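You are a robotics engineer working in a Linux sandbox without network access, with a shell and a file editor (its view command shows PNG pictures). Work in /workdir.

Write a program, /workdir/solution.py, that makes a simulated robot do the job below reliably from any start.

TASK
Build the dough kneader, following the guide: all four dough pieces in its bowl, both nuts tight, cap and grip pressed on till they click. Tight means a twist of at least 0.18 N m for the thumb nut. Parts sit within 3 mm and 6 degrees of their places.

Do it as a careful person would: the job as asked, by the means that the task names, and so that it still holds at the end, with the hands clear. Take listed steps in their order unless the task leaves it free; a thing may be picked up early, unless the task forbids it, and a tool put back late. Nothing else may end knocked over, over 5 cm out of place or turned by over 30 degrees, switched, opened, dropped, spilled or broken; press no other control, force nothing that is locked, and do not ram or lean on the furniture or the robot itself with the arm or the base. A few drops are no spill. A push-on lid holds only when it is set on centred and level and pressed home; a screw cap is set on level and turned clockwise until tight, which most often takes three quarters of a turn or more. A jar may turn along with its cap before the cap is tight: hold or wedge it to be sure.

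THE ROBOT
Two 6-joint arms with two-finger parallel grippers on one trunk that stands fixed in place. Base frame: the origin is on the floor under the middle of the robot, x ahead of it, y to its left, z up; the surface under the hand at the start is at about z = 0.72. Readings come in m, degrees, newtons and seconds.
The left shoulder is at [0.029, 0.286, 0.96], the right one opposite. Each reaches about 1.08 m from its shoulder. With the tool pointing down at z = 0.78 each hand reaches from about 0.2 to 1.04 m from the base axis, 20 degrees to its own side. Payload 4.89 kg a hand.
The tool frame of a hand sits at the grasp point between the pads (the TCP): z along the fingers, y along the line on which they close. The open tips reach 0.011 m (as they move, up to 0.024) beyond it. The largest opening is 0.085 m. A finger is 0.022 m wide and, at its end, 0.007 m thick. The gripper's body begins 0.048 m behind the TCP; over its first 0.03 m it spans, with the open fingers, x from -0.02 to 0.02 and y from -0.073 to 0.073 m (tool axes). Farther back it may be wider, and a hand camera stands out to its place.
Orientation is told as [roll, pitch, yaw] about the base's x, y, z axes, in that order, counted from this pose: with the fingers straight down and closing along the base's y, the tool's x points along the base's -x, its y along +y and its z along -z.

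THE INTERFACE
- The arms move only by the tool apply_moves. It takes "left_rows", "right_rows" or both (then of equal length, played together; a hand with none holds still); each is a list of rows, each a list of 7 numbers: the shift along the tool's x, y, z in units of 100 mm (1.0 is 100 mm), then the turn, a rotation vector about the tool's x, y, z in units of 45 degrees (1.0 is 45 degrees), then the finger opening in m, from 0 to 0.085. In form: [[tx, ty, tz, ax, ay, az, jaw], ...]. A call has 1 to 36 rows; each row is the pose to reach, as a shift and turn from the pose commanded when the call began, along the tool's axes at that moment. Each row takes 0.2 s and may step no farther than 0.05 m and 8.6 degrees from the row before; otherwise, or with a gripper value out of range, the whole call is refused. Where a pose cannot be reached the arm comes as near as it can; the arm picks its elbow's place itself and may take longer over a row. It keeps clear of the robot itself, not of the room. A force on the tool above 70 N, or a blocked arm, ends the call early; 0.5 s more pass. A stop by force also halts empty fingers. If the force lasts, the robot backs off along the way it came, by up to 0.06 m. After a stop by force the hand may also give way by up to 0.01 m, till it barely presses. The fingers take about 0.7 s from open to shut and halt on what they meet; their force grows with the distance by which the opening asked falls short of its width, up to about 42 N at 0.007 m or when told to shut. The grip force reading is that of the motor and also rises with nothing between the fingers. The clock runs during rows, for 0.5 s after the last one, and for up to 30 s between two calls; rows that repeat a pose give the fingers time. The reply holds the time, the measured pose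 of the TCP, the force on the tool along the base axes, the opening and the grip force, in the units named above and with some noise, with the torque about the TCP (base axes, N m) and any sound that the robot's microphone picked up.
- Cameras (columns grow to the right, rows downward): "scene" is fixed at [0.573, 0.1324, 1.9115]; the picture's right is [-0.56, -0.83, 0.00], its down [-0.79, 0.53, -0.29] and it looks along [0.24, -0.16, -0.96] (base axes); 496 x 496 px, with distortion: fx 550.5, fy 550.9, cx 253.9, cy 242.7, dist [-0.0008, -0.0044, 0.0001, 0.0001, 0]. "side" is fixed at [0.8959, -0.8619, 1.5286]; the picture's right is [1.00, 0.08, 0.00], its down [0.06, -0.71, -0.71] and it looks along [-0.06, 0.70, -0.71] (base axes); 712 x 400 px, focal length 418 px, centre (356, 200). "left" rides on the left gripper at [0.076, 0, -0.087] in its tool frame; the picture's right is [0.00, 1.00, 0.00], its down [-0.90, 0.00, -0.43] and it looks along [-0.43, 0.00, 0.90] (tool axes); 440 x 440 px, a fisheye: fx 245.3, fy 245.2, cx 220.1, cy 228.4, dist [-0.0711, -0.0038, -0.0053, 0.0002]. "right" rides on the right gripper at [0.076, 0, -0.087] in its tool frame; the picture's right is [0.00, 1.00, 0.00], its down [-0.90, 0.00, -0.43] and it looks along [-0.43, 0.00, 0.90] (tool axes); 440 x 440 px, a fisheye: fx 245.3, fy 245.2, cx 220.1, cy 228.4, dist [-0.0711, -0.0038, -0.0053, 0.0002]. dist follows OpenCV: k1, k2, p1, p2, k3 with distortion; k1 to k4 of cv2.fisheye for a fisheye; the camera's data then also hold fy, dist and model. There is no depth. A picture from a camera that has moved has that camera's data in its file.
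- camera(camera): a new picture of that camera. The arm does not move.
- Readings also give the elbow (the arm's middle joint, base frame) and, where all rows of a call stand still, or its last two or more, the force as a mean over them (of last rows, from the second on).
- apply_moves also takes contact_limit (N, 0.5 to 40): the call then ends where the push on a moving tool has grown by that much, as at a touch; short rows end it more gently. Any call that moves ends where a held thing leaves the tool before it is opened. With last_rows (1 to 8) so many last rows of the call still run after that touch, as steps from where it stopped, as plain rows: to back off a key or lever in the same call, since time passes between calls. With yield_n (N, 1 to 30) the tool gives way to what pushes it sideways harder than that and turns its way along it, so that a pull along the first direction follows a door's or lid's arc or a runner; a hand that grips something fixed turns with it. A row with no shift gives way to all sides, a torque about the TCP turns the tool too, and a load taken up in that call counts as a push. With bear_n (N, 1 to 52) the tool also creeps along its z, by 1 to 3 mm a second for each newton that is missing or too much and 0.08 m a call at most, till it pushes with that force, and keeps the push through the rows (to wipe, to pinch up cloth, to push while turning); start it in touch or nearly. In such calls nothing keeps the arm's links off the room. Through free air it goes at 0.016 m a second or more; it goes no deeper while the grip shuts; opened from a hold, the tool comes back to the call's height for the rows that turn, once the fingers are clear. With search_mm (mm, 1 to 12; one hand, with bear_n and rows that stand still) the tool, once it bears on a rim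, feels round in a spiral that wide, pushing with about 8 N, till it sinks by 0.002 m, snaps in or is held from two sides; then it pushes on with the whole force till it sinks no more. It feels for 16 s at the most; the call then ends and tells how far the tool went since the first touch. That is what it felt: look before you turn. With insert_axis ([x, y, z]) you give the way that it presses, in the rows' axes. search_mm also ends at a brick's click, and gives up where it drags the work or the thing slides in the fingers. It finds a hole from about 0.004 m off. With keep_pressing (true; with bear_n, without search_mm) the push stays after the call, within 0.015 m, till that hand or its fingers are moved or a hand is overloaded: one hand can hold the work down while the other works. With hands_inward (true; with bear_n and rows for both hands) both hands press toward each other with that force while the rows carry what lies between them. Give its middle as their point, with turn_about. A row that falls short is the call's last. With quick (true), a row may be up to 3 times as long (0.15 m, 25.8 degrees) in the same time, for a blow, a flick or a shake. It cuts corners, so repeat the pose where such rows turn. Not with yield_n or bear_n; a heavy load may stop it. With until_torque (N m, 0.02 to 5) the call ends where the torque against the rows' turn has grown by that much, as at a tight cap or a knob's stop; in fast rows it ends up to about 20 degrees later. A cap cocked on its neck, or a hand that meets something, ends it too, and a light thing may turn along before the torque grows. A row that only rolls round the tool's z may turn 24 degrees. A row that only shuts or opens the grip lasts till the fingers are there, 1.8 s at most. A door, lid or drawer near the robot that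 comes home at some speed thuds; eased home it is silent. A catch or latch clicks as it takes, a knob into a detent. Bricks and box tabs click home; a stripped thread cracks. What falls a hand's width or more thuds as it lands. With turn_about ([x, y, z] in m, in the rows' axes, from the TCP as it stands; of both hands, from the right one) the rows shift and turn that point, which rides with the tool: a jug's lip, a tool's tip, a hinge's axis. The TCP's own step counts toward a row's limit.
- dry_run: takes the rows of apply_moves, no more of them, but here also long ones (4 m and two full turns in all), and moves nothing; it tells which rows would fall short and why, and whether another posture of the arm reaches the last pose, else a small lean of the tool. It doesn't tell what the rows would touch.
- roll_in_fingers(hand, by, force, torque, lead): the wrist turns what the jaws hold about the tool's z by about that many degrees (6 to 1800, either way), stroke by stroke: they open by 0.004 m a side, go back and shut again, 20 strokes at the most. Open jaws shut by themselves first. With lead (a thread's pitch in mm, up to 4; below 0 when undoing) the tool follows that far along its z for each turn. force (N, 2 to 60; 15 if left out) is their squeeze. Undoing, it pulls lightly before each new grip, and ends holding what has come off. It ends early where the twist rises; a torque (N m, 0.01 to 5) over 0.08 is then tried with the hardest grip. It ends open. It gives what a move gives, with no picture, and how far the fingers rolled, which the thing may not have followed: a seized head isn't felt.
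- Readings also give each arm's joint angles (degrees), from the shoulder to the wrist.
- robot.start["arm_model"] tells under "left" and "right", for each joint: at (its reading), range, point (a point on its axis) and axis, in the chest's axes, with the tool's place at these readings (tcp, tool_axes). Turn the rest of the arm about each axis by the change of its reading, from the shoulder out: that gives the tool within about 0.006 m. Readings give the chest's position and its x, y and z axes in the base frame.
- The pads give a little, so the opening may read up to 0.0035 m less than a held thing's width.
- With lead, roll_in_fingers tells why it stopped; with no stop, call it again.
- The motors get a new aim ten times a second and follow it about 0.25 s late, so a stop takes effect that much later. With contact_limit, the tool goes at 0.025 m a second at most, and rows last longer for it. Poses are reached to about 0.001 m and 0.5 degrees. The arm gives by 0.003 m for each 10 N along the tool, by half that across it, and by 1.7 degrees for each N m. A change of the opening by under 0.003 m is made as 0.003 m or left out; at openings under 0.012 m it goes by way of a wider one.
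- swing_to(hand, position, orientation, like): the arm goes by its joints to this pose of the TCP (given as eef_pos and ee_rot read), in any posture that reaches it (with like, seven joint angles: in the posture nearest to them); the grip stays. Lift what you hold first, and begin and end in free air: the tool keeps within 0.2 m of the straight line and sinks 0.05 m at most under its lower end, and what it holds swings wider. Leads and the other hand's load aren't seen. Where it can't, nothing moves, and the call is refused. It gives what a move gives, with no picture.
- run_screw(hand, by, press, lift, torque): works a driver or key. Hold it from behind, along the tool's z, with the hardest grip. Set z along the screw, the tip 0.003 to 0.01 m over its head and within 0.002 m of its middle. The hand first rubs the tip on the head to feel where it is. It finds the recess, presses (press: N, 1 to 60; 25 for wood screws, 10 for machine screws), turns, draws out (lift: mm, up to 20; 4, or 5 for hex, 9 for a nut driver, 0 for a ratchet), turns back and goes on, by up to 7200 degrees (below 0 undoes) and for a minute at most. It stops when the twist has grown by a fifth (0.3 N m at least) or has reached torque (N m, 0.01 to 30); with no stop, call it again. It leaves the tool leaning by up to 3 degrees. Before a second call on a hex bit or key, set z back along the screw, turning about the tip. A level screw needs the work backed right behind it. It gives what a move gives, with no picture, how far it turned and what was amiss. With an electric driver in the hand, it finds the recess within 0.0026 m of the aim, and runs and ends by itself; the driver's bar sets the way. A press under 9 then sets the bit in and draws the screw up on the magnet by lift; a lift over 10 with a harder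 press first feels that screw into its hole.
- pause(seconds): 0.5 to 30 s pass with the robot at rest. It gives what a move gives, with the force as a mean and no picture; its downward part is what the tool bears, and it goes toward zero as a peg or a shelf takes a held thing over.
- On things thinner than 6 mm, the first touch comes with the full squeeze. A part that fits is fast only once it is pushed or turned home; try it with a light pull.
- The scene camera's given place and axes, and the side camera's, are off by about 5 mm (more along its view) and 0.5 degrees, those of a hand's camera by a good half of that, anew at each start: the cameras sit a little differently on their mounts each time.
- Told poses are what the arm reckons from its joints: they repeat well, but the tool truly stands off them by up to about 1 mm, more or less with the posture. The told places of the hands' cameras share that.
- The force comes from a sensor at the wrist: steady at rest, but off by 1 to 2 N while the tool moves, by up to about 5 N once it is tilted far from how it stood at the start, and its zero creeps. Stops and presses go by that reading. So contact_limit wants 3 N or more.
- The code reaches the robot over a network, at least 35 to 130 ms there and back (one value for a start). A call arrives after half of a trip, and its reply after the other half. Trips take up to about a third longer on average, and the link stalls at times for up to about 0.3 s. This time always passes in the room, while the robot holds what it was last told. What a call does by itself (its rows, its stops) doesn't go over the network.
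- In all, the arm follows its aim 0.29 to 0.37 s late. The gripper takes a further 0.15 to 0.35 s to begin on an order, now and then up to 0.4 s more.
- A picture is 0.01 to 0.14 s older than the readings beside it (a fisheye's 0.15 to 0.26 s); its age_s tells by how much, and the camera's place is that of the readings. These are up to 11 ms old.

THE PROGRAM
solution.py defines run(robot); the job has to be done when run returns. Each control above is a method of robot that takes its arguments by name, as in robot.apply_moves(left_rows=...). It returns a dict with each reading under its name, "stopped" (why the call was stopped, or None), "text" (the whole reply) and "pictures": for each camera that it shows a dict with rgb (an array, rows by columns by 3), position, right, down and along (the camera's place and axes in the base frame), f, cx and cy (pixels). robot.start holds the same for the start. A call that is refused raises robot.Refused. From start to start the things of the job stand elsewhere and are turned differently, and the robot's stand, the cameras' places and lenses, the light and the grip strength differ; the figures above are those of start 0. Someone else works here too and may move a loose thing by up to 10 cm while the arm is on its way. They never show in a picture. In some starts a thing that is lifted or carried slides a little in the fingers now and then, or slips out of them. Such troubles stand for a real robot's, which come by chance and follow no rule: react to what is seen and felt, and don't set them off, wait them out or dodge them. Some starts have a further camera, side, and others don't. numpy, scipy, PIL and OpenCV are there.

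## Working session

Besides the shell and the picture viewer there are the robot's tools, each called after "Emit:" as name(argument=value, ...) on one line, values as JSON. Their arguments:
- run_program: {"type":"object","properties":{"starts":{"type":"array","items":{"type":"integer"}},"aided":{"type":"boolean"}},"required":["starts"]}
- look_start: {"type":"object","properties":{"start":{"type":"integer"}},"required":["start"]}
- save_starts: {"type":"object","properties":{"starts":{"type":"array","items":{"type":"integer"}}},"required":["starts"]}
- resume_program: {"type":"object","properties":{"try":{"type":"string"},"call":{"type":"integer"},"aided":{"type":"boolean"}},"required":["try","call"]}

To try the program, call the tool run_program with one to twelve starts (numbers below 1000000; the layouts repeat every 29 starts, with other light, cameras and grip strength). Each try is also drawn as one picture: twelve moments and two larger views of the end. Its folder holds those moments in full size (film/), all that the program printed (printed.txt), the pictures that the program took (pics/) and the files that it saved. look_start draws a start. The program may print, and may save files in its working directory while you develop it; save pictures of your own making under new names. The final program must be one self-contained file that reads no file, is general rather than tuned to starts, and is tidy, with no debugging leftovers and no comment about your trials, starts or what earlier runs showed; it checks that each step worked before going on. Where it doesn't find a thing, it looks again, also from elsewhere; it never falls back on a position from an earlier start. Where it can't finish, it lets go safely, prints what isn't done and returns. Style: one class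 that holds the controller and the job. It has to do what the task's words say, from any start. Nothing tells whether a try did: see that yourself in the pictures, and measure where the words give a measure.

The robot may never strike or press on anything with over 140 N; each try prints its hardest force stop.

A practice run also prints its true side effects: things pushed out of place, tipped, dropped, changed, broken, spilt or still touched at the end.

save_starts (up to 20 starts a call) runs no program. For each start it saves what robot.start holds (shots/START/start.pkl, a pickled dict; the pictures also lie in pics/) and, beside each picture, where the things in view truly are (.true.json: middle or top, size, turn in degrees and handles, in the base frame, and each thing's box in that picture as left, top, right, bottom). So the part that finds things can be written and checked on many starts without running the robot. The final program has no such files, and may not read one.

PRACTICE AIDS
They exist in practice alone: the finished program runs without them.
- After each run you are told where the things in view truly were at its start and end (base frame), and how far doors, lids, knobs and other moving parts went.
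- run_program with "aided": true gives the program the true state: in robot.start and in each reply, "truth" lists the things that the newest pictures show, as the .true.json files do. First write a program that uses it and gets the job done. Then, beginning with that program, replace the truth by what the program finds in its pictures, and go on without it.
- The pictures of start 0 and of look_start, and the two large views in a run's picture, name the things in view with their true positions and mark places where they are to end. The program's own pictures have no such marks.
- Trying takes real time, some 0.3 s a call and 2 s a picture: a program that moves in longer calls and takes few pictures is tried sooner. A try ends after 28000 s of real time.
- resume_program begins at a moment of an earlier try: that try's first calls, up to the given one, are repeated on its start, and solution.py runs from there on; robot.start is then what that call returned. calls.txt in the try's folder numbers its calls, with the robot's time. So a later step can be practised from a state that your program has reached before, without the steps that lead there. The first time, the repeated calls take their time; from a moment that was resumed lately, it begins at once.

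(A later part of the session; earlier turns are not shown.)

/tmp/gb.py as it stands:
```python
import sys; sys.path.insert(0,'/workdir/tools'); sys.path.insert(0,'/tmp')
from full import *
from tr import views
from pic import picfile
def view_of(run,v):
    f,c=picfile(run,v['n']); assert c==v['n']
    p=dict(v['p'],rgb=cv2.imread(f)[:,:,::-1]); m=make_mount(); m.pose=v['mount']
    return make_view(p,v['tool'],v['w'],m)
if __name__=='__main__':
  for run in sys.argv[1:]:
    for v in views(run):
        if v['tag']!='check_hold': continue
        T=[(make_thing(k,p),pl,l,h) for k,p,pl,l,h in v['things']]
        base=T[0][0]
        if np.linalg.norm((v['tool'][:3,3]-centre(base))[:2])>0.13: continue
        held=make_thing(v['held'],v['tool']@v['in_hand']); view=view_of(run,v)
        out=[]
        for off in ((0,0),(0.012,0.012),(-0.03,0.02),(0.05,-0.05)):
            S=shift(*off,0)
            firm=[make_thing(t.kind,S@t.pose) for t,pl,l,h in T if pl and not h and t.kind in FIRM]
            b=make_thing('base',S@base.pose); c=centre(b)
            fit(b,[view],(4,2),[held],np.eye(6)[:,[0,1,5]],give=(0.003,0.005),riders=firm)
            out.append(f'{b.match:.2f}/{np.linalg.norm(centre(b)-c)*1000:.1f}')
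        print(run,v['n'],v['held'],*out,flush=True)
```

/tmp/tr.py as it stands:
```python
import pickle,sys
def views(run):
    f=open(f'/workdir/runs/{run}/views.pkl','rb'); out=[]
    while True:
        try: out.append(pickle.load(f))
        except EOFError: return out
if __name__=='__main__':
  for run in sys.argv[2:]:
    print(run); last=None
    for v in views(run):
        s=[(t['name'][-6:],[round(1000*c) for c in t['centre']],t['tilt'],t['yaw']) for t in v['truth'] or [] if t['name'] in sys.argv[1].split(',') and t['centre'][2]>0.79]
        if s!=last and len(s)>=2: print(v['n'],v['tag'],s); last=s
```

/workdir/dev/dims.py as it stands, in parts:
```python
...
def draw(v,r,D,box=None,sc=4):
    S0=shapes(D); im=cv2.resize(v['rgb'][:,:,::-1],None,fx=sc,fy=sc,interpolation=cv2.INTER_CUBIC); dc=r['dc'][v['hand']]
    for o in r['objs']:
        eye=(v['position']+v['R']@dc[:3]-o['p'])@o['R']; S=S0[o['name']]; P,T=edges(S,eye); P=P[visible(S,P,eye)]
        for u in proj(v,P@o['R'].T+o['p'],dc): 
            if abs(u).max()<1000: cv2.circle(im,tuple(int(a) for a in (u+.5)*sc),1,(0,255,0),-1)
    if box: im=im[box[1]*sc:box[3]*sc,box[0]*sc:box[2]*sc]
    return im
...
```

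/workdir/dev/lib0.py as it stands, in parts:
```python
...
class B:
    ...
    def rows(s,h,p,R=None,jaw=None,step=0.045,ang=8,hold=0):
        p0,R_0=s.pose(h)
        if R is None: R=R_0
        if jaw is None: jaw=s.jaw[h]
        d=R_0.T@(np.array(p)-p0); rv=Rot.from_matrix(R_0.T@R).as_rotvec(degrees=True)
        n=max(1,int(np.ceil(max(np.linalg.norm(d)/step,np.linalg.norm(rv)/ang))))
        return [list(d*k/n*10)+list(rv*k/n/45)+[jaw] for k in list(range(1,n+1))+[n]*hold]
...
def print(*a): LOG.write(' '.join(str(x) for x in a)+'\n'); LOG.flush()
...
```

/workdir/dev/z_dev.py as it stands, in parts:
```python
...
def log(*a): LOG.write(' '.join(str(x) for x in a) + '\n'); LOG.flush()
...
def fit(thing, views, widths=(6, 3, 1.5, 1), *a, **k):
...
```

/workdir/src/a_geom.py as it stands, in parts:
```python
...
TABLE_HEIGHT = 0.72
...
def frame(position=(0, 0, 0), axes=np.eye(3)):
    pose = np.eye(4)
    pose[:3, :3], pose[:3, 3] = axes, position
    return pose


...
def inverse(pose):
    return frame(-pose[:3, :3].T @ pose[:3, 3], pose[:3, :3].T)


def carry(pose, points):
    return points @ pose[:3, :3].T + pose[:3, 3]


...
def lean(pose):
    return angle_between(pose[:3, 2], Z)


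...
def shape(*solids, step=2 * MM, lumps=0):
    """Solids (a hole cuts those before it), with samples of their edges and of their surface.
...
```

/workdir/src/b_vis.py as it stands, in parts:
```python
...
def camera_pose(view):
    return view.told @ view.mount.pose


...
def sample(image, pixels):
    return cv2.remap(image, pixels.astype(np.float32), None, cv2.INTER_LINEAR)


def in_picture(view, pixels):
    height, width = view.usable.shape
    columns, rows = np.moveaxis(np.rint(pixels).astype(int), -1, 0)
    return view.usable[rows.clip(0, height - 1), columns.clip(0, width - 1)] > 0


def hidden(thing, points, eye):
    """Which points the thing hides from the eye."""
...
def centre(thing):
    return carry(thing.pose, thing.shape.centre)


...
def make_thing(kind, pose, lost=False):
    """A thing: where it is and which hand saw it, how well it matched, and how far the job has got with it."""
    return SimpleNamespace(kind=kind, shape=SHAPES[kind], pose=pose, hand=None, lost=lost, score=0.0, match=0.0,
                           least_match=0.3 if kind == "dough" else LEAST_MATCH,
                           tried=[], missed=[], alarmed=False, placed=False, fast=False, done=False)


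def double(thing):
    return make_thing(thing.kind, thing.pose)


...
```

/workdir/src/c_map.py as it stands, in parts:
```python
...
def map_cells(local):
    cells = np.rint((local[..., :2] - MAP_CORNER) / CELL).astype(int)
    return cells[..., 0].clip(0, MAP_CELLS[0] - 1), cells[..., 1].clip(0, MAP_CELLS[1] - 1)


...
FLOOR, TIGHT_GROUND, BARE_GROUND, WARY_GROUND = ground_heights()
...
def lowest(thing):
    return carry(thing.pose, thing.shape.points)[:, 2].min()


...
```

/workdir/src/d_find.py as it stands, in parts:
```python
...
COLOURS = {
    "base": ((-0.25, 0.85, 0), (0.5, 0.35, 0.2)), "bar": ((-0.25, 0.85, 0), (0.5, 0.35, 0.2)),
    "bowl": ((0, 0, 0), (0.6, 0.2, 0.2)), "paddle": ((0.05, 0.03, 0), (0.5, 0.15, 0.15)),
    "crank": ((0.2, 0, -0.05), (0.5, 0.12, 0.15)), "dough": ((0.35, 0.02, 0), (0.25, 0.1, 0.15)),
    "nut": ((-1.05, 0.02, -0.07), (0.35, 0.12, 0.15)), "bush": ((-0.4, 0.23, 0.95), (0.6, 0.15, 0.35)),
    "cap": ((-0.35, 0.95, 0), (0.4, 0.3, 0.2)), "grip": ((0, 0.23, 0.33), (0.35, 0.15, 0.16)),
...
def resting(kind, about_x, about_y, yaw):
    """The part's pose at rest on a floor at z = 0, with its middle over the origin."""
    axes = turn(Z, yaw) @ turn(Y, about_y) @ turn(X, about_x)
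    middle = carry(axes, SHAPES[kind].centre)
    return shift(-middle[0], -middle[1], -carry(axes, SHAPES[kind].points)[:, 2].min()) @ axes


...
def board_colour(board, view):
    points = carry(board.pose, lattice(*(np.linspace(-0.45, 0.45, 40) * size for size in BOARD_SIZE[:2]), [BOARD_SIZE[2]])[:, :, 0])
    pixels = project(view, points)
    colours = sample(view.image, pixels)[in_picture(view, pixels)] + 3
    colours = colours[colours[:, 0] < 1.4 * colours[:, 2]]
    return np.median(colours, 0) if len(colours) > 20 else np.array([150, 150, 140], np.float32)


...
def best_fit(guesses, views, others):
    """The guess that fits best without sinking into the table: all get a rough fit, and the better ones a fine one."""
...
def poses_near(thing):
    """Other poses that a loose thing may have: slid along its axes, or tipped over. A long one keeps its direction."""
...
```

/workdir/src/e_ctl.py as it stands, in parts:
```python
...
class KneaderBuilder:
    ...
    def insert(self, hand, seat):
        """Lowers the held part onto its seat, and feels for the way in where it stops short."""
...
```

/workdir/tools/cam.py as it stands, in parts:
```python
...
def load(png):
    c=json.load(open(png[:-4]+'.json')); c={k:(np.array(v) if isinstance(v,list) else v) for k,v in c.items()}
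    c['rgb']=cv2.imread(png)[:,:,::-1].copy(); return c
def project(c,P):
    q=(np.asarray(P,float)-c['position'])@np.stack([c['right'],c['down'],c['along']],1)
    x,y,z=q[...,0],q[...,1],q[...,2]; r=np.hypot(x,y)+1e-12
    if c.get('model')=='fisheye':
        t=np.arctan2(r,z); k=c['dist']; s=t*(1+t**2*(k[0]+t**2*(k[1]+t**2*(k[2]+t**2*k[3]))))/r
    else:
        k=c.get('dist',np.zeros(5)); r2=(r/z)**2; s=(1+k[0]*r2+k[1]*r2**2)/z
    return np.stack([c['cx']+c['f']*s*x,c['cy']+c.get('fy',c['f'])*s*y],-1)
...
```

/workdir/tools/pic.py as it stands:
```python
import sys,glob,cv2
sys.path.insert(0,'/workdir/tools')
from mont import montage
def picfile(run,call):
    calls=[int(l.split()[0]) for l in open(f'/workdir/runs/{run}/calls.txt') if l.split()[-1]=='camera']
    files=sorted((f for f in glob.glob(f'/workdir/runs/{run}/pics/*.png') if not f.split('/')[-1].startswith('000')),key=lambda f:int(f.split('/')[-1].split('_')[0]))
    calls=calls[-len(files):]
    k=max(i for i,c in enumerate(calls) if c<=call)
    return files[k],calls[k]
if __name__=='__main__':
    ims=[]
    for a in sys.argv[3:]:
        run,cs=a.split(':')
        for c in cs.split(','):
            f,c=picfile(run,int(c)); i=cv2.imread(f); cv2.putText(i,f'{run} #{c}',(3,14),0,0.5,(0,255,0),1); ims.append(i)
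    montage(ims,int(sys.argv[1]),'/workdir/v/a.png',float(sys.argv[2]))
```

```bash
cd /workdir && sed -n 592,660p runs/037_start175/log.txt | grep -v "fit check_hold\|found" | cut -c1-190; echo ==========; sed -n 423,470p runs/037_start179/log.txt | grep -v "fit check_hold\|found" | cut -c1-190; sed -n 570,650p runs/037_start179/log.txt | grep -v "fit \|found" | cut -c1-170 | head -40
```

```text
   # 559 1575s right=4 [303.0 -648.6 756.2] [0.9, 0.1, 2.2] F [0.1, 0.4, 0.6] T [-0.01, 0.01, 0.04] w 26.0 f 36.8  
   # 560 1577s right=5 contact_limit=20 [302.7 -648.4 771.3] [0.9, 0.2, 2.2] F [0.6, -0.3, -1.3] T [0.05, 0.13, 0.0] w 26.0 f 36.7  
  > insert right
  PRACTICE DROP crank row 7
  SETBACK the part slipped out of the fingers
== advance crank call 563 t 1587 cpu 168 pics 177
  > locate crank
     TRUTH moved crank [1.0 4.0 -3.0] to [583.0 -668.0 742.0] -147.0 90
   high views till # 571
   views till # 577
  inspect right crank  True 0.43 at [582.1 -670.2 747.3] lean 80.7 yaw -147 | minus truth [-0.9 -2.2 5.3] tilt 90 yaw -147.0
  > pick right crank
   # 579 camera
  > glance crank
     fit glance crank match 0.66 score 160 moved [1.0 -0.4 0.0] rot [ 0.   0.1 -0. ]
   # 580 1628s right=5 contact_limit=5 [567.9 -704.6 786.5] [0.0, 13.2, -57.5] F [0.5, 0.0, 0.1] T [-0.01, 0.09, 0.04] w 18.3 f 0.0  
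   # 581 1630s right=6 contact_limit=5 [564.8 -701.0 769.2] [0.1, 13.2, -57.5] F [0.7, -1.2, 0.5] T [0.14, 0.09, 0.03] w 18.3 f 0.1  
   # 582 1632s right=4 contact_limit=3 [565.4 -700.2 765.8] [0.0, 13.2, -57.5] F [0.2, -1.3, 0.2] T [0.17, 0.04, 0.01] w 18.8 f 0.0  
   # 583 1634s right=4 [565.4 -700.3 765.9] [0.1, 13.2, -57.5] F [0.1, -1.4, 0.5] T [0.17, 0.01, 0.0] w 0.0 f 27.3  
     TRUTH moved crank [-2.0 2.0 1.0] to [581.0 -667.0 742.0] -149.0 90
   # 584 1636s right=4 [565.5 -700.3 766.0] [0.0, 13.2, -57.5] F [0.1, -1.3, 0.3] T [0.18, 0.02, 0.0] w 18.8 f 0.1  
   # 585 1637s right=4 [568.2 -704.3 786.3] [0.0, 13.2, -57.5] F [0.6, -0.6, 0.1] T [0.08, 0.1, 0.0] w 18.8 f 0.0  
  SETBACK the fingers missed the crank
   high views till # 632
== advance crank call 632 t 1736 cpu 191 pics 205
  > locate crank
   views till # 639
  inspect right crank  True 0.46 at [580.2 -669.1 747.1] lean 83.2 yaw -149 | minus truth [-0.8 -2.1 5.1] tilt 90 yaw -149.0
  > pick right crank
   # 642 camera
  > glance crank
     fit glance crank match 0.66 score 159 moved [1.3 -0.4 0.0] rot [ 0.  0. -0.]
   # 643 1769s right=5 contact_limit=5 [565.8 -704.0 785.1] [0.4, 15.5, -58.8] F [0.9, -0.5, 0.8] T [0.06, 0.14, 0.04] w 19.2 f 0.2  
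   # 644 1771s right=6 contact_limit=5 [562.9 -700.7 767.8] [0.4, 15.5, -58.8] F [1.4, -1.1, 0.3] T [0.17, 0.21, 0.05] w 19.2 f 0.0  
   # 645 1773s right=4 contact_limit=3 [563.3 -701.0 765.8] [0.8, 16.2, -58.7] F [1.0, -0.9, 0.9] T [0.11, 0.13, 0.03] w 19.2 f 0.0  
   # 646 1775s right=4 [563.3 -701.0 765.9] [0.8, 16.1, -58.7] F [1.1, -1.0, 1.1] T [0.1, 0.13, 0.05] w 0.0 f 27.1  
   # 647 1777s right=4 [563.3 -701.0 765.9] [0.7, 16.1, -58.7] F [0.8, -0.6, 1.0] T [0.06, 0.11, 0.04] w 18.8 f 0.2  
   # 648 1778s right=3 [566.0 -703.5 784.8] [0.5, 15.6, -58.4] F [1.0, -1.0, -0.1] T [0.14, 0.17, 0.0] w 18.8 f 0.1  
  SETBACK the fingers missed the crank
== advance crank call 648 t 1778 cpu 193 pics 209
  > locate crank
   views till # 655
  inspect right crank  False 0.46 at [580.2 -669.1 747.1] lean 83.2 yaw -149 | minus truth [0.2 -3.1 5.1] tilt 90 yaw -150.0
   high views till # 664
   views till # 670
  inspect right crank  True 0.44 at [568.2 -647.4 744.8] lean 90.2 yaw -150 | minus truth [-11.8 18.6 2.8] tilt 90 yaw -150.0
  SETBACK there is no way to take hold of the crank
== advance crank call 670 t 1834 cpu 205 pics 219
  > locate crank
   views till # 676
  inspect right crank  True 0.45 at [568.1 -647.4 744.1] lean 90.8 yaw -150 | minus truth [-11.9 18.6 2.1] tilt 90 yaw -150.0
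  SETBACK there is no way to take hold of the crank
   high views till # 722
==========
  > insert right
  PRACTICE DROP nut row 12
  SETBACK the part slipped out of the fingers
== advance nut call 457 t 1070 cpu 163 pics 146
  > locate nut
   high views till # 465
   views till # 472
  inspect left nut  False 0.70 at [993.7 39.7 731.4] lean 103.8 yaw -101 | minus truth [105.7 193.7 -26.6] tilt 0 yaw 110.0
   views till # 480
  inspect right nut  True 0.37 at [986.4 -69.5 745.5] lean 114.6 yaw -90 | minus truth [98.4 84.5 -12.5] tilt 0 yaw 110.0
  > pick right nut
   # 482 camera
  > glance nut
     fit glance nut match 0.35 score 18 moved [-1.7 -0.3 0.0] rot [ 0.  -0.4  0.2]
   # 483 1138s right=21 contact_limit=5 [967.9 -60.7 786.7] [-25.5, 13.6, 83.8] F [0.2, 0.2, 0.8] T [0.01, 0.07, 0.01] w 30.0 f 0.0  
   # 484 1140s right=6 contact_limit=5 [974.0 -65.8 771.7] [-25.0, 13.5, 83.5] F [0.0, 0.0, 0.3] T [0.02, 0.05, 0.0] w 30.0 f 0.1  
   # 485 1141s right=3 contact_limit=3 [974.8 -66.2 770.7] [-25.6, 13.7, 83.9] F [0.0, 0.3, 0.3] T [-0.02, 0.04, 0.0] w 30.0 f 0.0  
   # 486 1143s right=4 [974.8 -66.2 770.7] [-25.6, 13.7, 83.9] F [0.0, 0.1, 0.2] T [0.0, 0.03, 0.01] w 0.0 f 30.9  
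   # 487 1145s right=4 [974.8 -66.2 770.7] [-25.6, 13.7, 83.9] F [0.0, 0.3, 0.1] T [-0.02, 0.02, 0.0] w 30.0 f 0.0  
   # 488 1147s right=3 [967.8 -61.0 786.5] [-25.2, 13.5, 83.6] F [-0.5, 0.2, -1.0] T [-0.05, -0.08, 0.01] w 30.0 f 0.1  
  SETBACK the fingers missed the nut
   high views till # 539
== advance nut call 539 t 1260 cpu 191 pics 177
  > locate nut
   views till # 545
  inspect right nut  True 0.59 at [916.8 -605.5 733.9] lean 90.2 yaw -7 | minus truth [-1.2 0.5 0.9] tilt 90 yaw 173.0
  > pick right nut
   # 547 camera
  > glance nut
     fit glance nut match 0.63 score 105 moved [0.4 -0.1 0.0] rot [ 0.   0.1 -0. ]
   # 548 1294s right=5 contact_limit=5 [916.6 -608.0 779.7] [0.2, 0.2, -97.0] F [0.3, -0.2, 0.4] T [0.04, 0.06, 0.0] w 39.3 f 0.1  
   # 549 1296s right=7 contact_limit=5 [916.4 -608.0 756.9] [-0.3, 0.3, -97.0] F [0.2, 0.4, -0.4] T [-0.04, 0.06, -0.01] w 39.3 f 0.1  
   # 550 1298s right=4 contact_limit=3 [916.6 -608.1 754.3] [-0.3, 0.3, -97.5] F [0.1, 0.3, 1.1] T [-0.01, 0.02, 0.01] w 39.3 f 0.0  
   # 551 1300s right=4 [916.4 -608.0 754.6] [0.2, 0.2, -97.5] F [0.6, 0.8, 1.5] T [-0.09, 0.12, 0.0] w 26.7 f 38.0  
  in_place nut True [ 0.5 -0.6  0.6]  fast True
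== advance nut call 611 t 1592 cpu 197 pics 195
  > locate nut
   views till # 617
  inspect right nut  False 0.35 at [633.7 -459.6 727.8] lean 43.1 yaw 13 | minus truth [-254.3 -305.6 -30.2] tilt 0 yaw 110.0
   high views till # 625
   views till # 631
  inspect right nut  False 0.35 at [646.1 -460.4 728.7] lean 95.0 yaw -90 | minus truth [-241.9 -306.4 -29.3] tilt 0 yaw 110.0
   views till # 637
  inspect right nut  False 0.35 at [625.3 -459.7 739.5] lean 94.1 yaw 87 | minus truth [-262.7 -305.7 -18.5] tilt 0 yaw 110.0
   views till # 643
  inspect right nut  True 0.39 at [658.8 -294.0 730.6] lean 88.0 yaw -136 | minus truth [-229.2 -140.0 -27.4] tilt 0 yaw 110.0
  SETBACK there is no way to take hold of the nut
== advance nut call 643 t 1661 cpu 210 pics 211
  > locate nut
   views till # 649
  inspect right nut  False 0.39 at [658.8 -294.0 730.6] lean 88.0 yaw -136 | minus truth [-229.2 -140.0 -27.4] tilt 0 yaw 110.0
   high views till # 657
   views till # 663
  inspect right nut  True 0.39 at [770.4 -193.2 739.1] lean 53.4 yaw 179 | minus truth [-117.6 -39.2 -18.9] tilt 0 yaw 110.0
  SETBACK there is no way to take hold of the nut
   high views till # 713
== advance nut call 713 t 1817 cpu 239 pics 241
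  > locate nut
   views till # 719
  inspect right nut  False 0.30 at [733.5 -511.5 734.9] lean 173.4 yaw -0 | minus truth [-154.5 -357.5 -23.1] tilt 0 yaw 110.0
   high views till # 727
   views till # 733
  inspect right nut  False 0.30 at [638.5 -321.4 735.5] lean 44.2 yaw 113 | minus truth [-249.5 -167.4 -22.5] tilt 0 yaw 110.0
   views till # 739
  inspect right nut  False 0.30 at [844.6 -679.3 735.1] lean 55.1 yaw 14 | minus truth [-43.4 -525.3 -22.9] tilt 0 yaw 110.0
   views till # 745
  inspect right nut  False 0.30 at [752.3 -685.3 733.2] lean 74.7 yaw 13 | minus truth [-135.7 -531.3 -24.8] tilt 0 yaw 110.0
  > find_on_base nut
   high views till # 795
   views till # 801
  inspect right nut  False 0.30 at [733.5 -511.4 735.0] lean 173.6 yaw -0 | minus truth [-154.5 -357.4 -23.0] tilt 0 yaw 110.0
   views till # 810
  inspect left nut  False 0.30 at [534.2 394.2 734.3] lean 98.6 yaw 0 | minus truth [-350.8 505.2 -129.7] tilt 0 yaw -132.0
   views till # 816
```

```bash
cd /workdir && cat > /tmp/ds.py <<'E'
import sys,re; sys.path.insert(0,'/tmp')
from gb import *
out=[]
for run in sys.argv[2:]:
    V=views(run); byn={v['n']:i for i,v in enumerate(V)}; last=None
    for line in open(f'/workdir/runs/{run}/log.txt'):
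        m=re.match(r'\s+views till # (\d+)',line)
        if m: last=int(m[1])
        m=re.match(r'\s+inspect (\w+) (\w+) (placed)? (True|False) [\d.]+ at \[([^\]]*)\]',line)
        if not m or m[3] or last not in byn: continue
        kind=m[2]; c=np.array(m[5].split(),float)/1000; vs=V[byn[last]-2:byn[last]+1]
        T=[(make_thing(k,p),l) for k,p,pl,l,h in vs[-1]['things']]
        cand=[t for t,l in T if t.kind==kind and not l]
        if not cand: continue
        part=min(cand,key=lambda t:np.linalg.norm(centre(t)-c))
        known=[t for t,l in T if t is not part and not l]
        ws=[view_of(run,v) for v in vs]
        seen=best_fit([make_thing(kind,p) for p in [part.pose,*poses_near(part)]],ws,known)
        tr=[x for v in vs for x in v['truth'] or [] if kind in x['name'] and (kind!='dough' or 'piece' in x['name'])]
        d=min([np.linalg.norm(x['centre']-centre(seen)) for x in tr]+[1])
        out.append(dict(run=run,n=last,kind=kind,pose=seen.pose,guess=part.pose,match=seen.match,score=seen.score,d=d,known=[(t.kind,t.pose) for t in known],views=vs,accepted=m[4]))
    print(run,len(out),flush=True)
pickle.dump(out,open(sys.argv[1],'wb'))
E
(OMP_NUM_THREADS=1 python /tmp/ds.py /tmp/ds1.pkl 036_start147 036_start149 036_start151 037_start175 > /tmp/ds1.log 2>&1 &) ; OMP_NUM_THREADS=1 python /tmp/ds.py /tmp/ds2.pkl 036_start153 037_start179 037_start181 037_start183; sleep 5; cat /tmp/ds1.log
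```

```text
036_start153 32
037_start179 72
037_start181 112
037_start183 146
036_start147 28
036_start149 73
036_start151 81
037_start175 122
```

```bash
cd /workdir && cat > /tmp/ds_f.py <<'E'
import sys; sys.path.insert(0,'/tmp')
from gb import *
D=pickle.load(open('/tmp/ds1.pkl','rb'))+pickle.load(open('/tmp/ds2.pkl','rb'))
for e in D:
    t=make_thing(e['kind'],e['pose']); known=[make_thing(*k) for k in e['known']]; board=make_thing('board',e['views'][0]['board'])
    pts=carry(t.pose,np.random.default_rng(0).permutation(t.shape.cloud)[:400]); cols=[]; per=[]
    for v in e['views']:
        w=view_of(e['run'],v); eye=camera_pose(w)[:3,3]; p=pts
        for o in known: p=p[~hidden(o,p,eye)]
        px=project(w,p); px=px[in_picture(w,px)]
        if len(px)<5: continue
        c=(sample(w.image,px[None])[0]+3)/board_colour(board,w); r,g,b=np.log(c+0.01).T
        cols.append(np.c_[np.log(c.mean(1)),r-g,g-b])
        per.append(fit(double(t),[w],(1,),known,give=(1e-6,1e-6)).match)
    e['cols']=np.concatenate(cols) if cols else np.zeros((1,3)); e['per']=per
    e['gap']=lowest(t)-TABLE_HEIGHT-FLOOR[map_cells(carry(inverse(board.pose),centre(t)))]
pickle.dump(D,open('/tmp/ds.pkl','wb'))
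E
OMP_NUM_THREADS=1 python /tmp/ds_f.py; cat > /tmp/ds_s.py <<'E'
import sys; sys.path.insert(0,'/tmp')
from gb import *
D=pickle.load(open('/tmp/ds.pkl','rb'))
for e in D:
    mean,spread=COLOURS[e['kind']]
    e['like']=np.exp(-0.5*np.sum(((e['cols']-mean)/spread)**2,-1)).mean()
    e['hue']=np.exp(-0.5*np.sum((((e['cols']-mean)/spread)**2)[:,1:],-1)).mean()
for k in COLOURS:
    for lab,sel in (('true',lambda e:e['d']<0.008),('false',lambda e:e['d']>=0.008)):
        E=[e for e in D if e['kind']==k and sel(e)]
        if not E: continue
        q=lambda key:' '.join(f'{x:.2f}' for x in np.percentile([key(e) for e in E],[0,10,50,90,100]))
        print(f'{k:6} {lab:5} n={len(E):3} match',q(lambda e:e['match']),'| like',q(lambda e:e['like']),'| hue',q(lambda e:e['hue']))
print()
for e in D:
    if (e['d']>=0.008 and e['match']>0.33) or (e['d']<0.008 and e['match']<0.46): print(e['run'][4:],e['n'],e['kind'],'T' if e['d']<0.008 else f"F{e['d']*1000:.0f}",f"m {e['match']:.2f} like {e['like']:.2f} hue {e['hue']:.2f} gap {e['gap']*1000:.0f}",np.round(e['per'],2),np.median(e['cols'],0).round(2))
E
OMP_NUM_THREADS=1 python /tmp/ds_s.py
```

```text
base   true  n= 10 match 0.48 0.51 0.56 0.58 0.59 | like 0.51 0.52 0.56 0.67 0.71 | hue 0.56 0.58 0.62 0.73 0.75
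bar    true  n= 16 match 0.54 0.64 0.68 0.77 0.78 | like 0.36 0.47 0.58 0.70 0.74 | hue 0.43 0.57 0.69 0.80 0.81
bar    false n=  3 match 0.18 0.19 0.19 0.22 0.22 | like 0.16 0.19 0.29 0.30 0.30 | hue 0.26 0.29 0.41 0.43 0.44
bowl   true  n=  8 match 0.51 0.51 0.53 0.56 0.58 | like 0.59 0.67 0.71 0.75 0.78 | hue 0.96 0.96 0.97 0.97 0.97
paddle true  n= 13 match 0.44 0.45 0.50 0.54 0.56 | like 0.72 0.74 0.83 0.89 0.90 | hue 0.83 0.90 0.93 0.96 0.96
paddle false n=  6 match 0.17 0.18 0.19 0.21 0.21 | like 0.45 0.46 0.55 0.69 0.71 | hue 0.53 0.54 0.56 0.81 0.93
crank  true  n= 17 match 0.35 0.43 0.50 0.54 0.61 | like 0.53 0.61 0.75 0.79 0.79 | hue 0.61 0.69 0.93 0.96 0.97
crank  false n= 14 match 0.07 0.30 0.45 0.48 0.49 | like 0.65 0.65 0.72 0.79 0.83 | hue 0.86 0.86 0.87 0.94 0.96
dough  true  n= 34 match 0.42 0.48 0.59 0.66 0.71 | like 0.21 0.22 0.33 0.47 0.51 | hue 0.42 0.51 0.58 0.70 0.79
dough  false n= 24 match 0.19 0.24 0.34 0.36 0.39 | like 0.05 0.11 0.19 0.23 0.25 | hue 0.19 0.25 0.38 0.48 0.54
nut    true  n= 38 match 0.26 0.52 0.66 0.70 0.74 | like 0.32 0.39 0.51 0.61 0.69 | hue 0.50 0.60 0.91 0.94 0.94
nut    false n= 48 match 0.16 0.21 0.26 0.32 0.39 | like 0.00 0.00 0.01 0.15 0.50 | hue 0.00 0.00 0.30 0.77 0.94
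bush   true  n= 12 match 0.22 0.51 0.63 0.67 0.67 | like 0.28 0.33 0.45 0.51 0.62 | hue 0.35 0.40 0.52 0.62 0.76
bush   false n=  3 match 0.12 0.12 0.13 0.15 0.15 | like 0.01 0.02 0.08 0.15 0.16 | hue 0.01 0.03 0.09 0.15 0.17
cap    true  n=  8 match 0.57 0.57 0.64 0.69 0.70 | like 0.40 0.40 0.58 0.64 0.65 | hue 0.49 0.54 0.66 0.70 0.71
cap    false n=  3 match 0.20 0.20 0.22 0.24 0.24 | like 0.01 0.01 0.01 0.02 0.02 | hue 0.02 0.02 0.02 0.03 0.03
grip   true  n= 11 match 0.38 0.45 0.51 0.59 0.64 | like 0.24 0.26 0.49 0.52 0.54 | hue 0.53 0.61 0.68 0.74 0.74

start147 99 paddle T m 0.45 like 0.89 hue 0.96 gap -1 [0.42 0.48 0.42] [0.11 0.05 0.03]
start147 128 paddle T m 0.44 like 0.89 hue 0.96 gap -1 [0.42 0.48 0.41] [0.15 0.05 0.02]
start147 572 nut T m 0.45 like 0.34 hue 0.51 gap -1 [0.41 0.51 0.41] [-1.35  0.12  0.04]
start147 795 grip T m 0.45 like 0.49 hue 0.73 gap -0 [0.47 0.43 0.43] [-0.29  0.32  0.36]
start147 843 grip T m 0.38 like 0.26 hue 0.53 gap -0 [0.43 0.26 0.44] [-0.52  0.36  0.44]
start149 596 nut T m 0.26 like 0.39 hue 0.86 gap 7 [0.14 0.51 0.15] [-1.08  0.02 -0.01]
start149 699 bush T m 0.22 like 0.46 hue 0.52 gap 0 [0.3  0.12 0.25] [-0.31  0.22  0.85]
start175 242 dough T m 0.42 like 0.26 hue 0.64 gap -2 [0.42 0.37 0.46] [-0.04  0.07  0.07]
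start175 391 nut F125 m 0.34 like 0.13 hue 0.76 gap 2 [0.19 0.5  0.38] [-0.26  0.04  0.  ]
start175 577 crank T m 0.43 like 0.74 hue 0.95 gap 3 [0.33 0.71 0.22] [-0.15  0.01 -0.04]
start175 655 crank T m 0.43 like 0.76 hue 0.94 gap 2 [0.28 0.71 0.3 ] [-0.09  0.01 -0.04]
start175 670 crank F22 m 0.44 like 0.65 hue 0.86 gap 3 [0.41 0.52 0.42] [-0.2   0.02 -0.04]
start175 676 crank F22 m 0.45 like 0.66 hue 0.86 gap 2 [0.43 0.5  0.43] [-0.21  0.01 -0.04]
start175 751 crank F23 m 0.41 like 0.73 hue 0.87 gap 4 [0.4  0.48 0.35] [-0.07  0.   -0.04]
start175 758 crank F22 m 0.48 like 0.73 hue 0.86 gap 2 [0.42 0.42 0.52] [-0.06  0.01 -0.04]
start175 764 crank F22 m 0.49 like 0.68 hue 0.86 gap 2 [0.6  0.47 0.41] [-0.16  0.01 -0.04]
start175 832 crank T m 0.35 like 0.65 hue 0.86 gap 3 [0.26 0.51 0.28] [-0.19  0.01 -0.03]
start175 839 crank F23 m 0.40 like 0.68 hue 0.86 gap 0 [0.41 0.36 0.42] [-0.19  0.01 -0.04]
start175 846 crank F21 m 0.46 like 0.79 hue 0.92 gap 2 [0.34 0.4  0.69] [-0.03 -0.   -0.04]
start175 853 crank F22 m 0.48 like 0.73 hue 0.92 gap 2 [0.34 0.69 0.43] [-0.13 -0.   -0.04]
start175 921 crank F22 m 0.45 like 0.65 hue 0.86 gap 2 [0.44 0.51 0.4 ] [-0.21  0.01 -0.04]
start175 927 crank F22 m 0.44 like 0.66 hue 0.86 gap 2 [0.42 0.48 0.43] [-0.21  0.01 -0.04]
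start175 934 crank F21 m 0.46 like 0.78 hue 0.92 gap 2 [0.34 0.41 0.69] [-0.07  0.   -0.04]
start179 480 nut F130 m 0.37 like 0.11 hue 0.57 gap 0 [0.37 0.41 0.28] [-0.46  0.06  0.03]
start179 643 nut F270 m 0.39 like 0.04 hue 0.49 gap -12 [0.14 0.78 0.34] [-0.54  0.09  0.07]
start179 663 nut F125 m 0.39 like 0.02 hue 0.05 gap -3 [0.4  0.36 0.43] [-0.64  0.5   0.05]
start183 285 dough F116 m 0.38 like 0.20 hue 0.41 gap -1 [0.36 0.34 0.42] [-0.06  0.18  0.02]
start183 420 dough T m 0.45 like 0.44 hue 0.79 gap -1 [0.48 0.4  0.47] [0.08 0.06 0.05]
start183 533 dough F143 m 0.36 like 0.19 hue 0.34 gap 2 [0.41 0.28 0.37] [-0.05  0.2   0.02]
start183 674 dough F112 m 0.36 like 0.24 hue 0.48 gap -4 [0.33 0.31 0.43] [-0.03  0.16  0.01]
start183 737 dough F113 m 0.34 like 0.23 hue 0.38 gap 1 [0.35 0.31 0.37] [-0.    0.18  0.01]
start183 752 dough F119 m 0.34 like 0.25 hue 0.48 gap -3 [0.34 0.26 0.43] [-0.02  0.15  0.01]
start183 761 dough F119 m 0.34 like 0.24 hue 0.45 gap 1 [0.35 0.29 0.38] [-0.03  0.16  0.01]
start183 887 dough F112 m 0.35 like 0.23 hue 0.51 gap -4 [0.32 0.3  0.44] [-0.03  0.13  0.01]
start183 894 dough F164 m 0.35 like 0.18 hue 0.33 gap 0 [0.41 0.3  0.34] [-0.04  0.2   0.02]
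start183 957 dough F165 m 0.39 like 0.19 hue 0.32 gap 1 [0.35 0.37 0.44] [-0.03  0.2   0.02]
start183 967 dough F155 m 0.35 like 0.20 hue 0.35 gap 3 [0.31 0.36 0.35] [-0.04  0.2   0.01]
start183 1093 dough F140 m 0.34 like 0.17 hue 0.38 gap -7 [0.38 0.34 0.3 ] [-0.06  0.19  0.02]
start183 1164 dough F207 m 0.36 like 0.20 hue 0.45 gap -1 [0.35 0.36 0.39] [-0.03  0.16  0.01]
start183 1235 dough F146 m 0.35 like 0.15 hue 0.42 gap -1 [0.25 0.35 0.44] [-0.1   0.17  0.02]
start183 1306 dough F191 m 0.36 like 0.16 hue 0.54 gap -5 [0.37 0.37 0.35] [-0.1   0.05 -0.  ]
start183 1368 dough F187 m 0.35 like 0.15 hue 0.49 gap -3 [0.38 0.28 0.41] [-0.09  0.09  0.01]
```

```bash
cd /workdir && cat > /tmp/ds_v.py <<'E'
import sys; sys.path.insert(0,'/tmp')
from gb import *
D=pickle.load(open('/tmp/ds.pkl','rb')); rows=[]
for a in sys.argv[1:]:
    r,n=a.split(':'); e=[e for e in D if e['run'].endswith(r) and e['n']==int(n)][0]
    t=make_thing(e['kind'],e['pose'])
    rows.append(np.hstack([draw(view_of(e['run'],v),[t],3,(centre(t),230)) for v in e['views']]))
cv2.imwrite('/workdir/v/a.png',np.vstack(rows))
E
OMP_NUM_THREADS=1 python /tmp/ds_v.py 175:577 175:670
```

```text
(no output)
```

View /workdir/v/a.png

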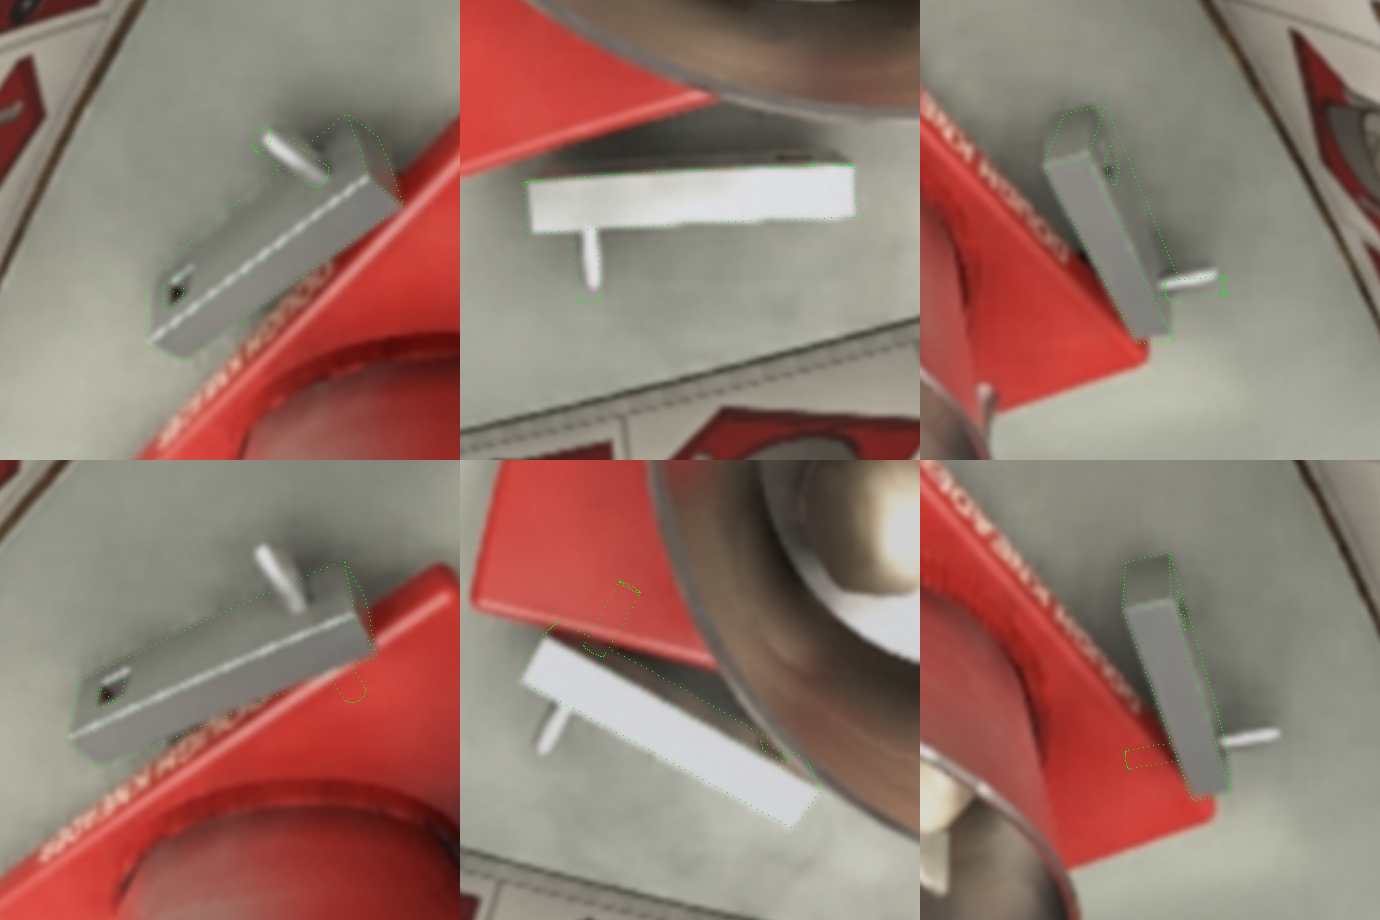

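```bash
cd /workdir && cat > /tmp/ds_c.py <<'E'
import sys; sys.path.insert(0,'/tmp')
from gb import *
D=pickle.load(open('/tmp/ds.pkl','rb'))
for e in D:
    if not(e['run'].endswith('175') and e['kind']=='crank' and e['n']>560): continue
    ws=[view_of(e['run'],v) for v in e['views']]; known=[make_thing(*k) for k in e['known']]
    tr=[x for v in e['views'] for x in v['truth'] if 'crank' in x['name']][0]
    t=make_thing('crank',frame([*tr['centre'][:2],0.729])@resting('crank',90,0,tr['yaw']))
    if abs(lean(t.pose)-90)>1: continue
    o=[]
    for ax in (90,-90):
        t=make_thing('crank',frame([*tr['centre'][:2],0.729])@resting('crank',ax,0,tr['yaw']))
        fit(t,ws,(3,2,1),known,np.eye(6)[:,[0,1,5]]); a=f'planar {t.match:.2f} {t.score:.0f} {((centre(t)-tr["centre"])*1000).round(1)}'
        fit(t,ws,(2,1),known); a+=f' free {t.match:.2f} {t.score:.0f} {((centre(t)-tr["centre"])*1000).round(1)} lean {lean(t.pose):.0f}'
        fit(t,ws,(5,3,2,1),known); a+=f' wide {t.match:.2f} {t.score:.0f} lean {lean(t.pose):.0f}'
        o.append((t.match,a))
    print(e['n'],f"had {e['match']:.2f} {e['score']:.0f} |",max(o)[1])
E
OMP_NUM_THREADS=1 python /tmp/ds_c.py
```

```text
577 had 0.43 233 | planar 0.37 150 [-1.4 -0.3  0. ] free 0.46 272 [-1.8 -0.2  1.7] lean 92 wide 0.45 259 lean 91
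639 had 0.46 305 | planar 0.34 119 [-0.6 -0.3  0. ] free 0.44 267 [-1.1 -0.5  2. ] lean 91 wide 0.46 307 lean 83
655 had 0.43 244 | planar 0.36 140 [-1. -0.  0.] free 0.44 249 [-1.3  0.1  1.7] lean 92 wide 0.44 245 lean 82
670 had 0.44 228 | planar 0.40 197 [-1.5 -0.1  0. ] free 0.44 255 [-1.6 -0.   0.9] lean 91 wide 0.45 266 lean 89
676 had 0.45 220 | planar 0.40 184 [-1.2  0.3  0. ] free 0.45 245 [-1.4  0.4  1.1] lean 91 wide 0.45 246 lean 91
729 had 0.47 312 | planar 0.34 126 [-1.2 -0.1  0. ] free 0.44 267 [-1.7 -0.4  1.9] lean 92 wide 0.45 288 lean 84
744 had 0.33 103 | planar 0.32 92 [-1.1 -0.1  0. ] free 0.41 204 [-1.4  0.2  1.5] lean 92 wide 0.41 207 lean 89
751 had 0.41 197 | planar 0.32 100 [-1.3  0.4  0. ] free 0.38 189 [-1.6  0.3  1.8] lean 91 wide 0.40 212 lean 90
758 had 0.48 256 | planar 0.44 229 [-1.4  0.3  0. ] free 0.47 268 [-1.6  0.1  0.9] lean 90 wide 0.47 268 lean 90
764 had 0.49 260 | planar 0.44 229 [-1.4  0.2  0. ] free 0.48 286 [-1.5  0.2  1.1] lean 90 wide 0.48 284 lean 90
817 had 0.46 303 | planar 0.33 109 [-1.  -0.2  0. ] free 0.42 241 [-1.5 -0.2  1.6] lean 93 wide 0.40 215 lean 84
832 had 0.35 132 | planar 0.39 176 [-0.8 -0.3  0. ] free 0.44 248 [-1.3 -0.1  1.2] lean 91 wide 0.44 243 lean 91
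839 had 0.40 159 | planar 0.36 136 [-1.2  0.7  0. ] free 0.41 194 [-1.4  0.8  1.1] lean 92 wide 0.41 190 lean 92
846 had 0.46 263 | planar 0.38 177 [-1.6  0.3  0. ] free 0.43 255 [-1.7 -0.9  2.5] lean 87 wide 0.45 279 lean 86
853 had 0.48 268 | planar 0.39 176 [-1.4  0.4  0. ] free 0.43 230 [-1.4 -0.3  1.8] lean 87 wide 0.47 286 lean 86
906 had 0.47 320 | planar 0.32 104 [-1.1  0.1  0. ] free 0.43 257 [-1.6 -0.2  2.1] lean 91 wide 0.46 297 lean 84
921 had 0.45 235 | planar 0.40 201 [-1.6  0.   0. ] free 0.44 243 [-1.7  0.2  0.7] lean 91 wide 0.44 242 lean 91
927 had 0.44 210 | planar 0.39 176 [-1.2  0.5  0. ] free 0.43 227 [-1.4  0.6  0.9] lean 91 wide 0.43 228 lean 91
934 had 0.46 259 | planar 0.37 170 [-1.5  0.4  0. ] free 0.42 241 [-1.7 -0.8  2.2] lean 88 wide 0.45 277 lean 86
```

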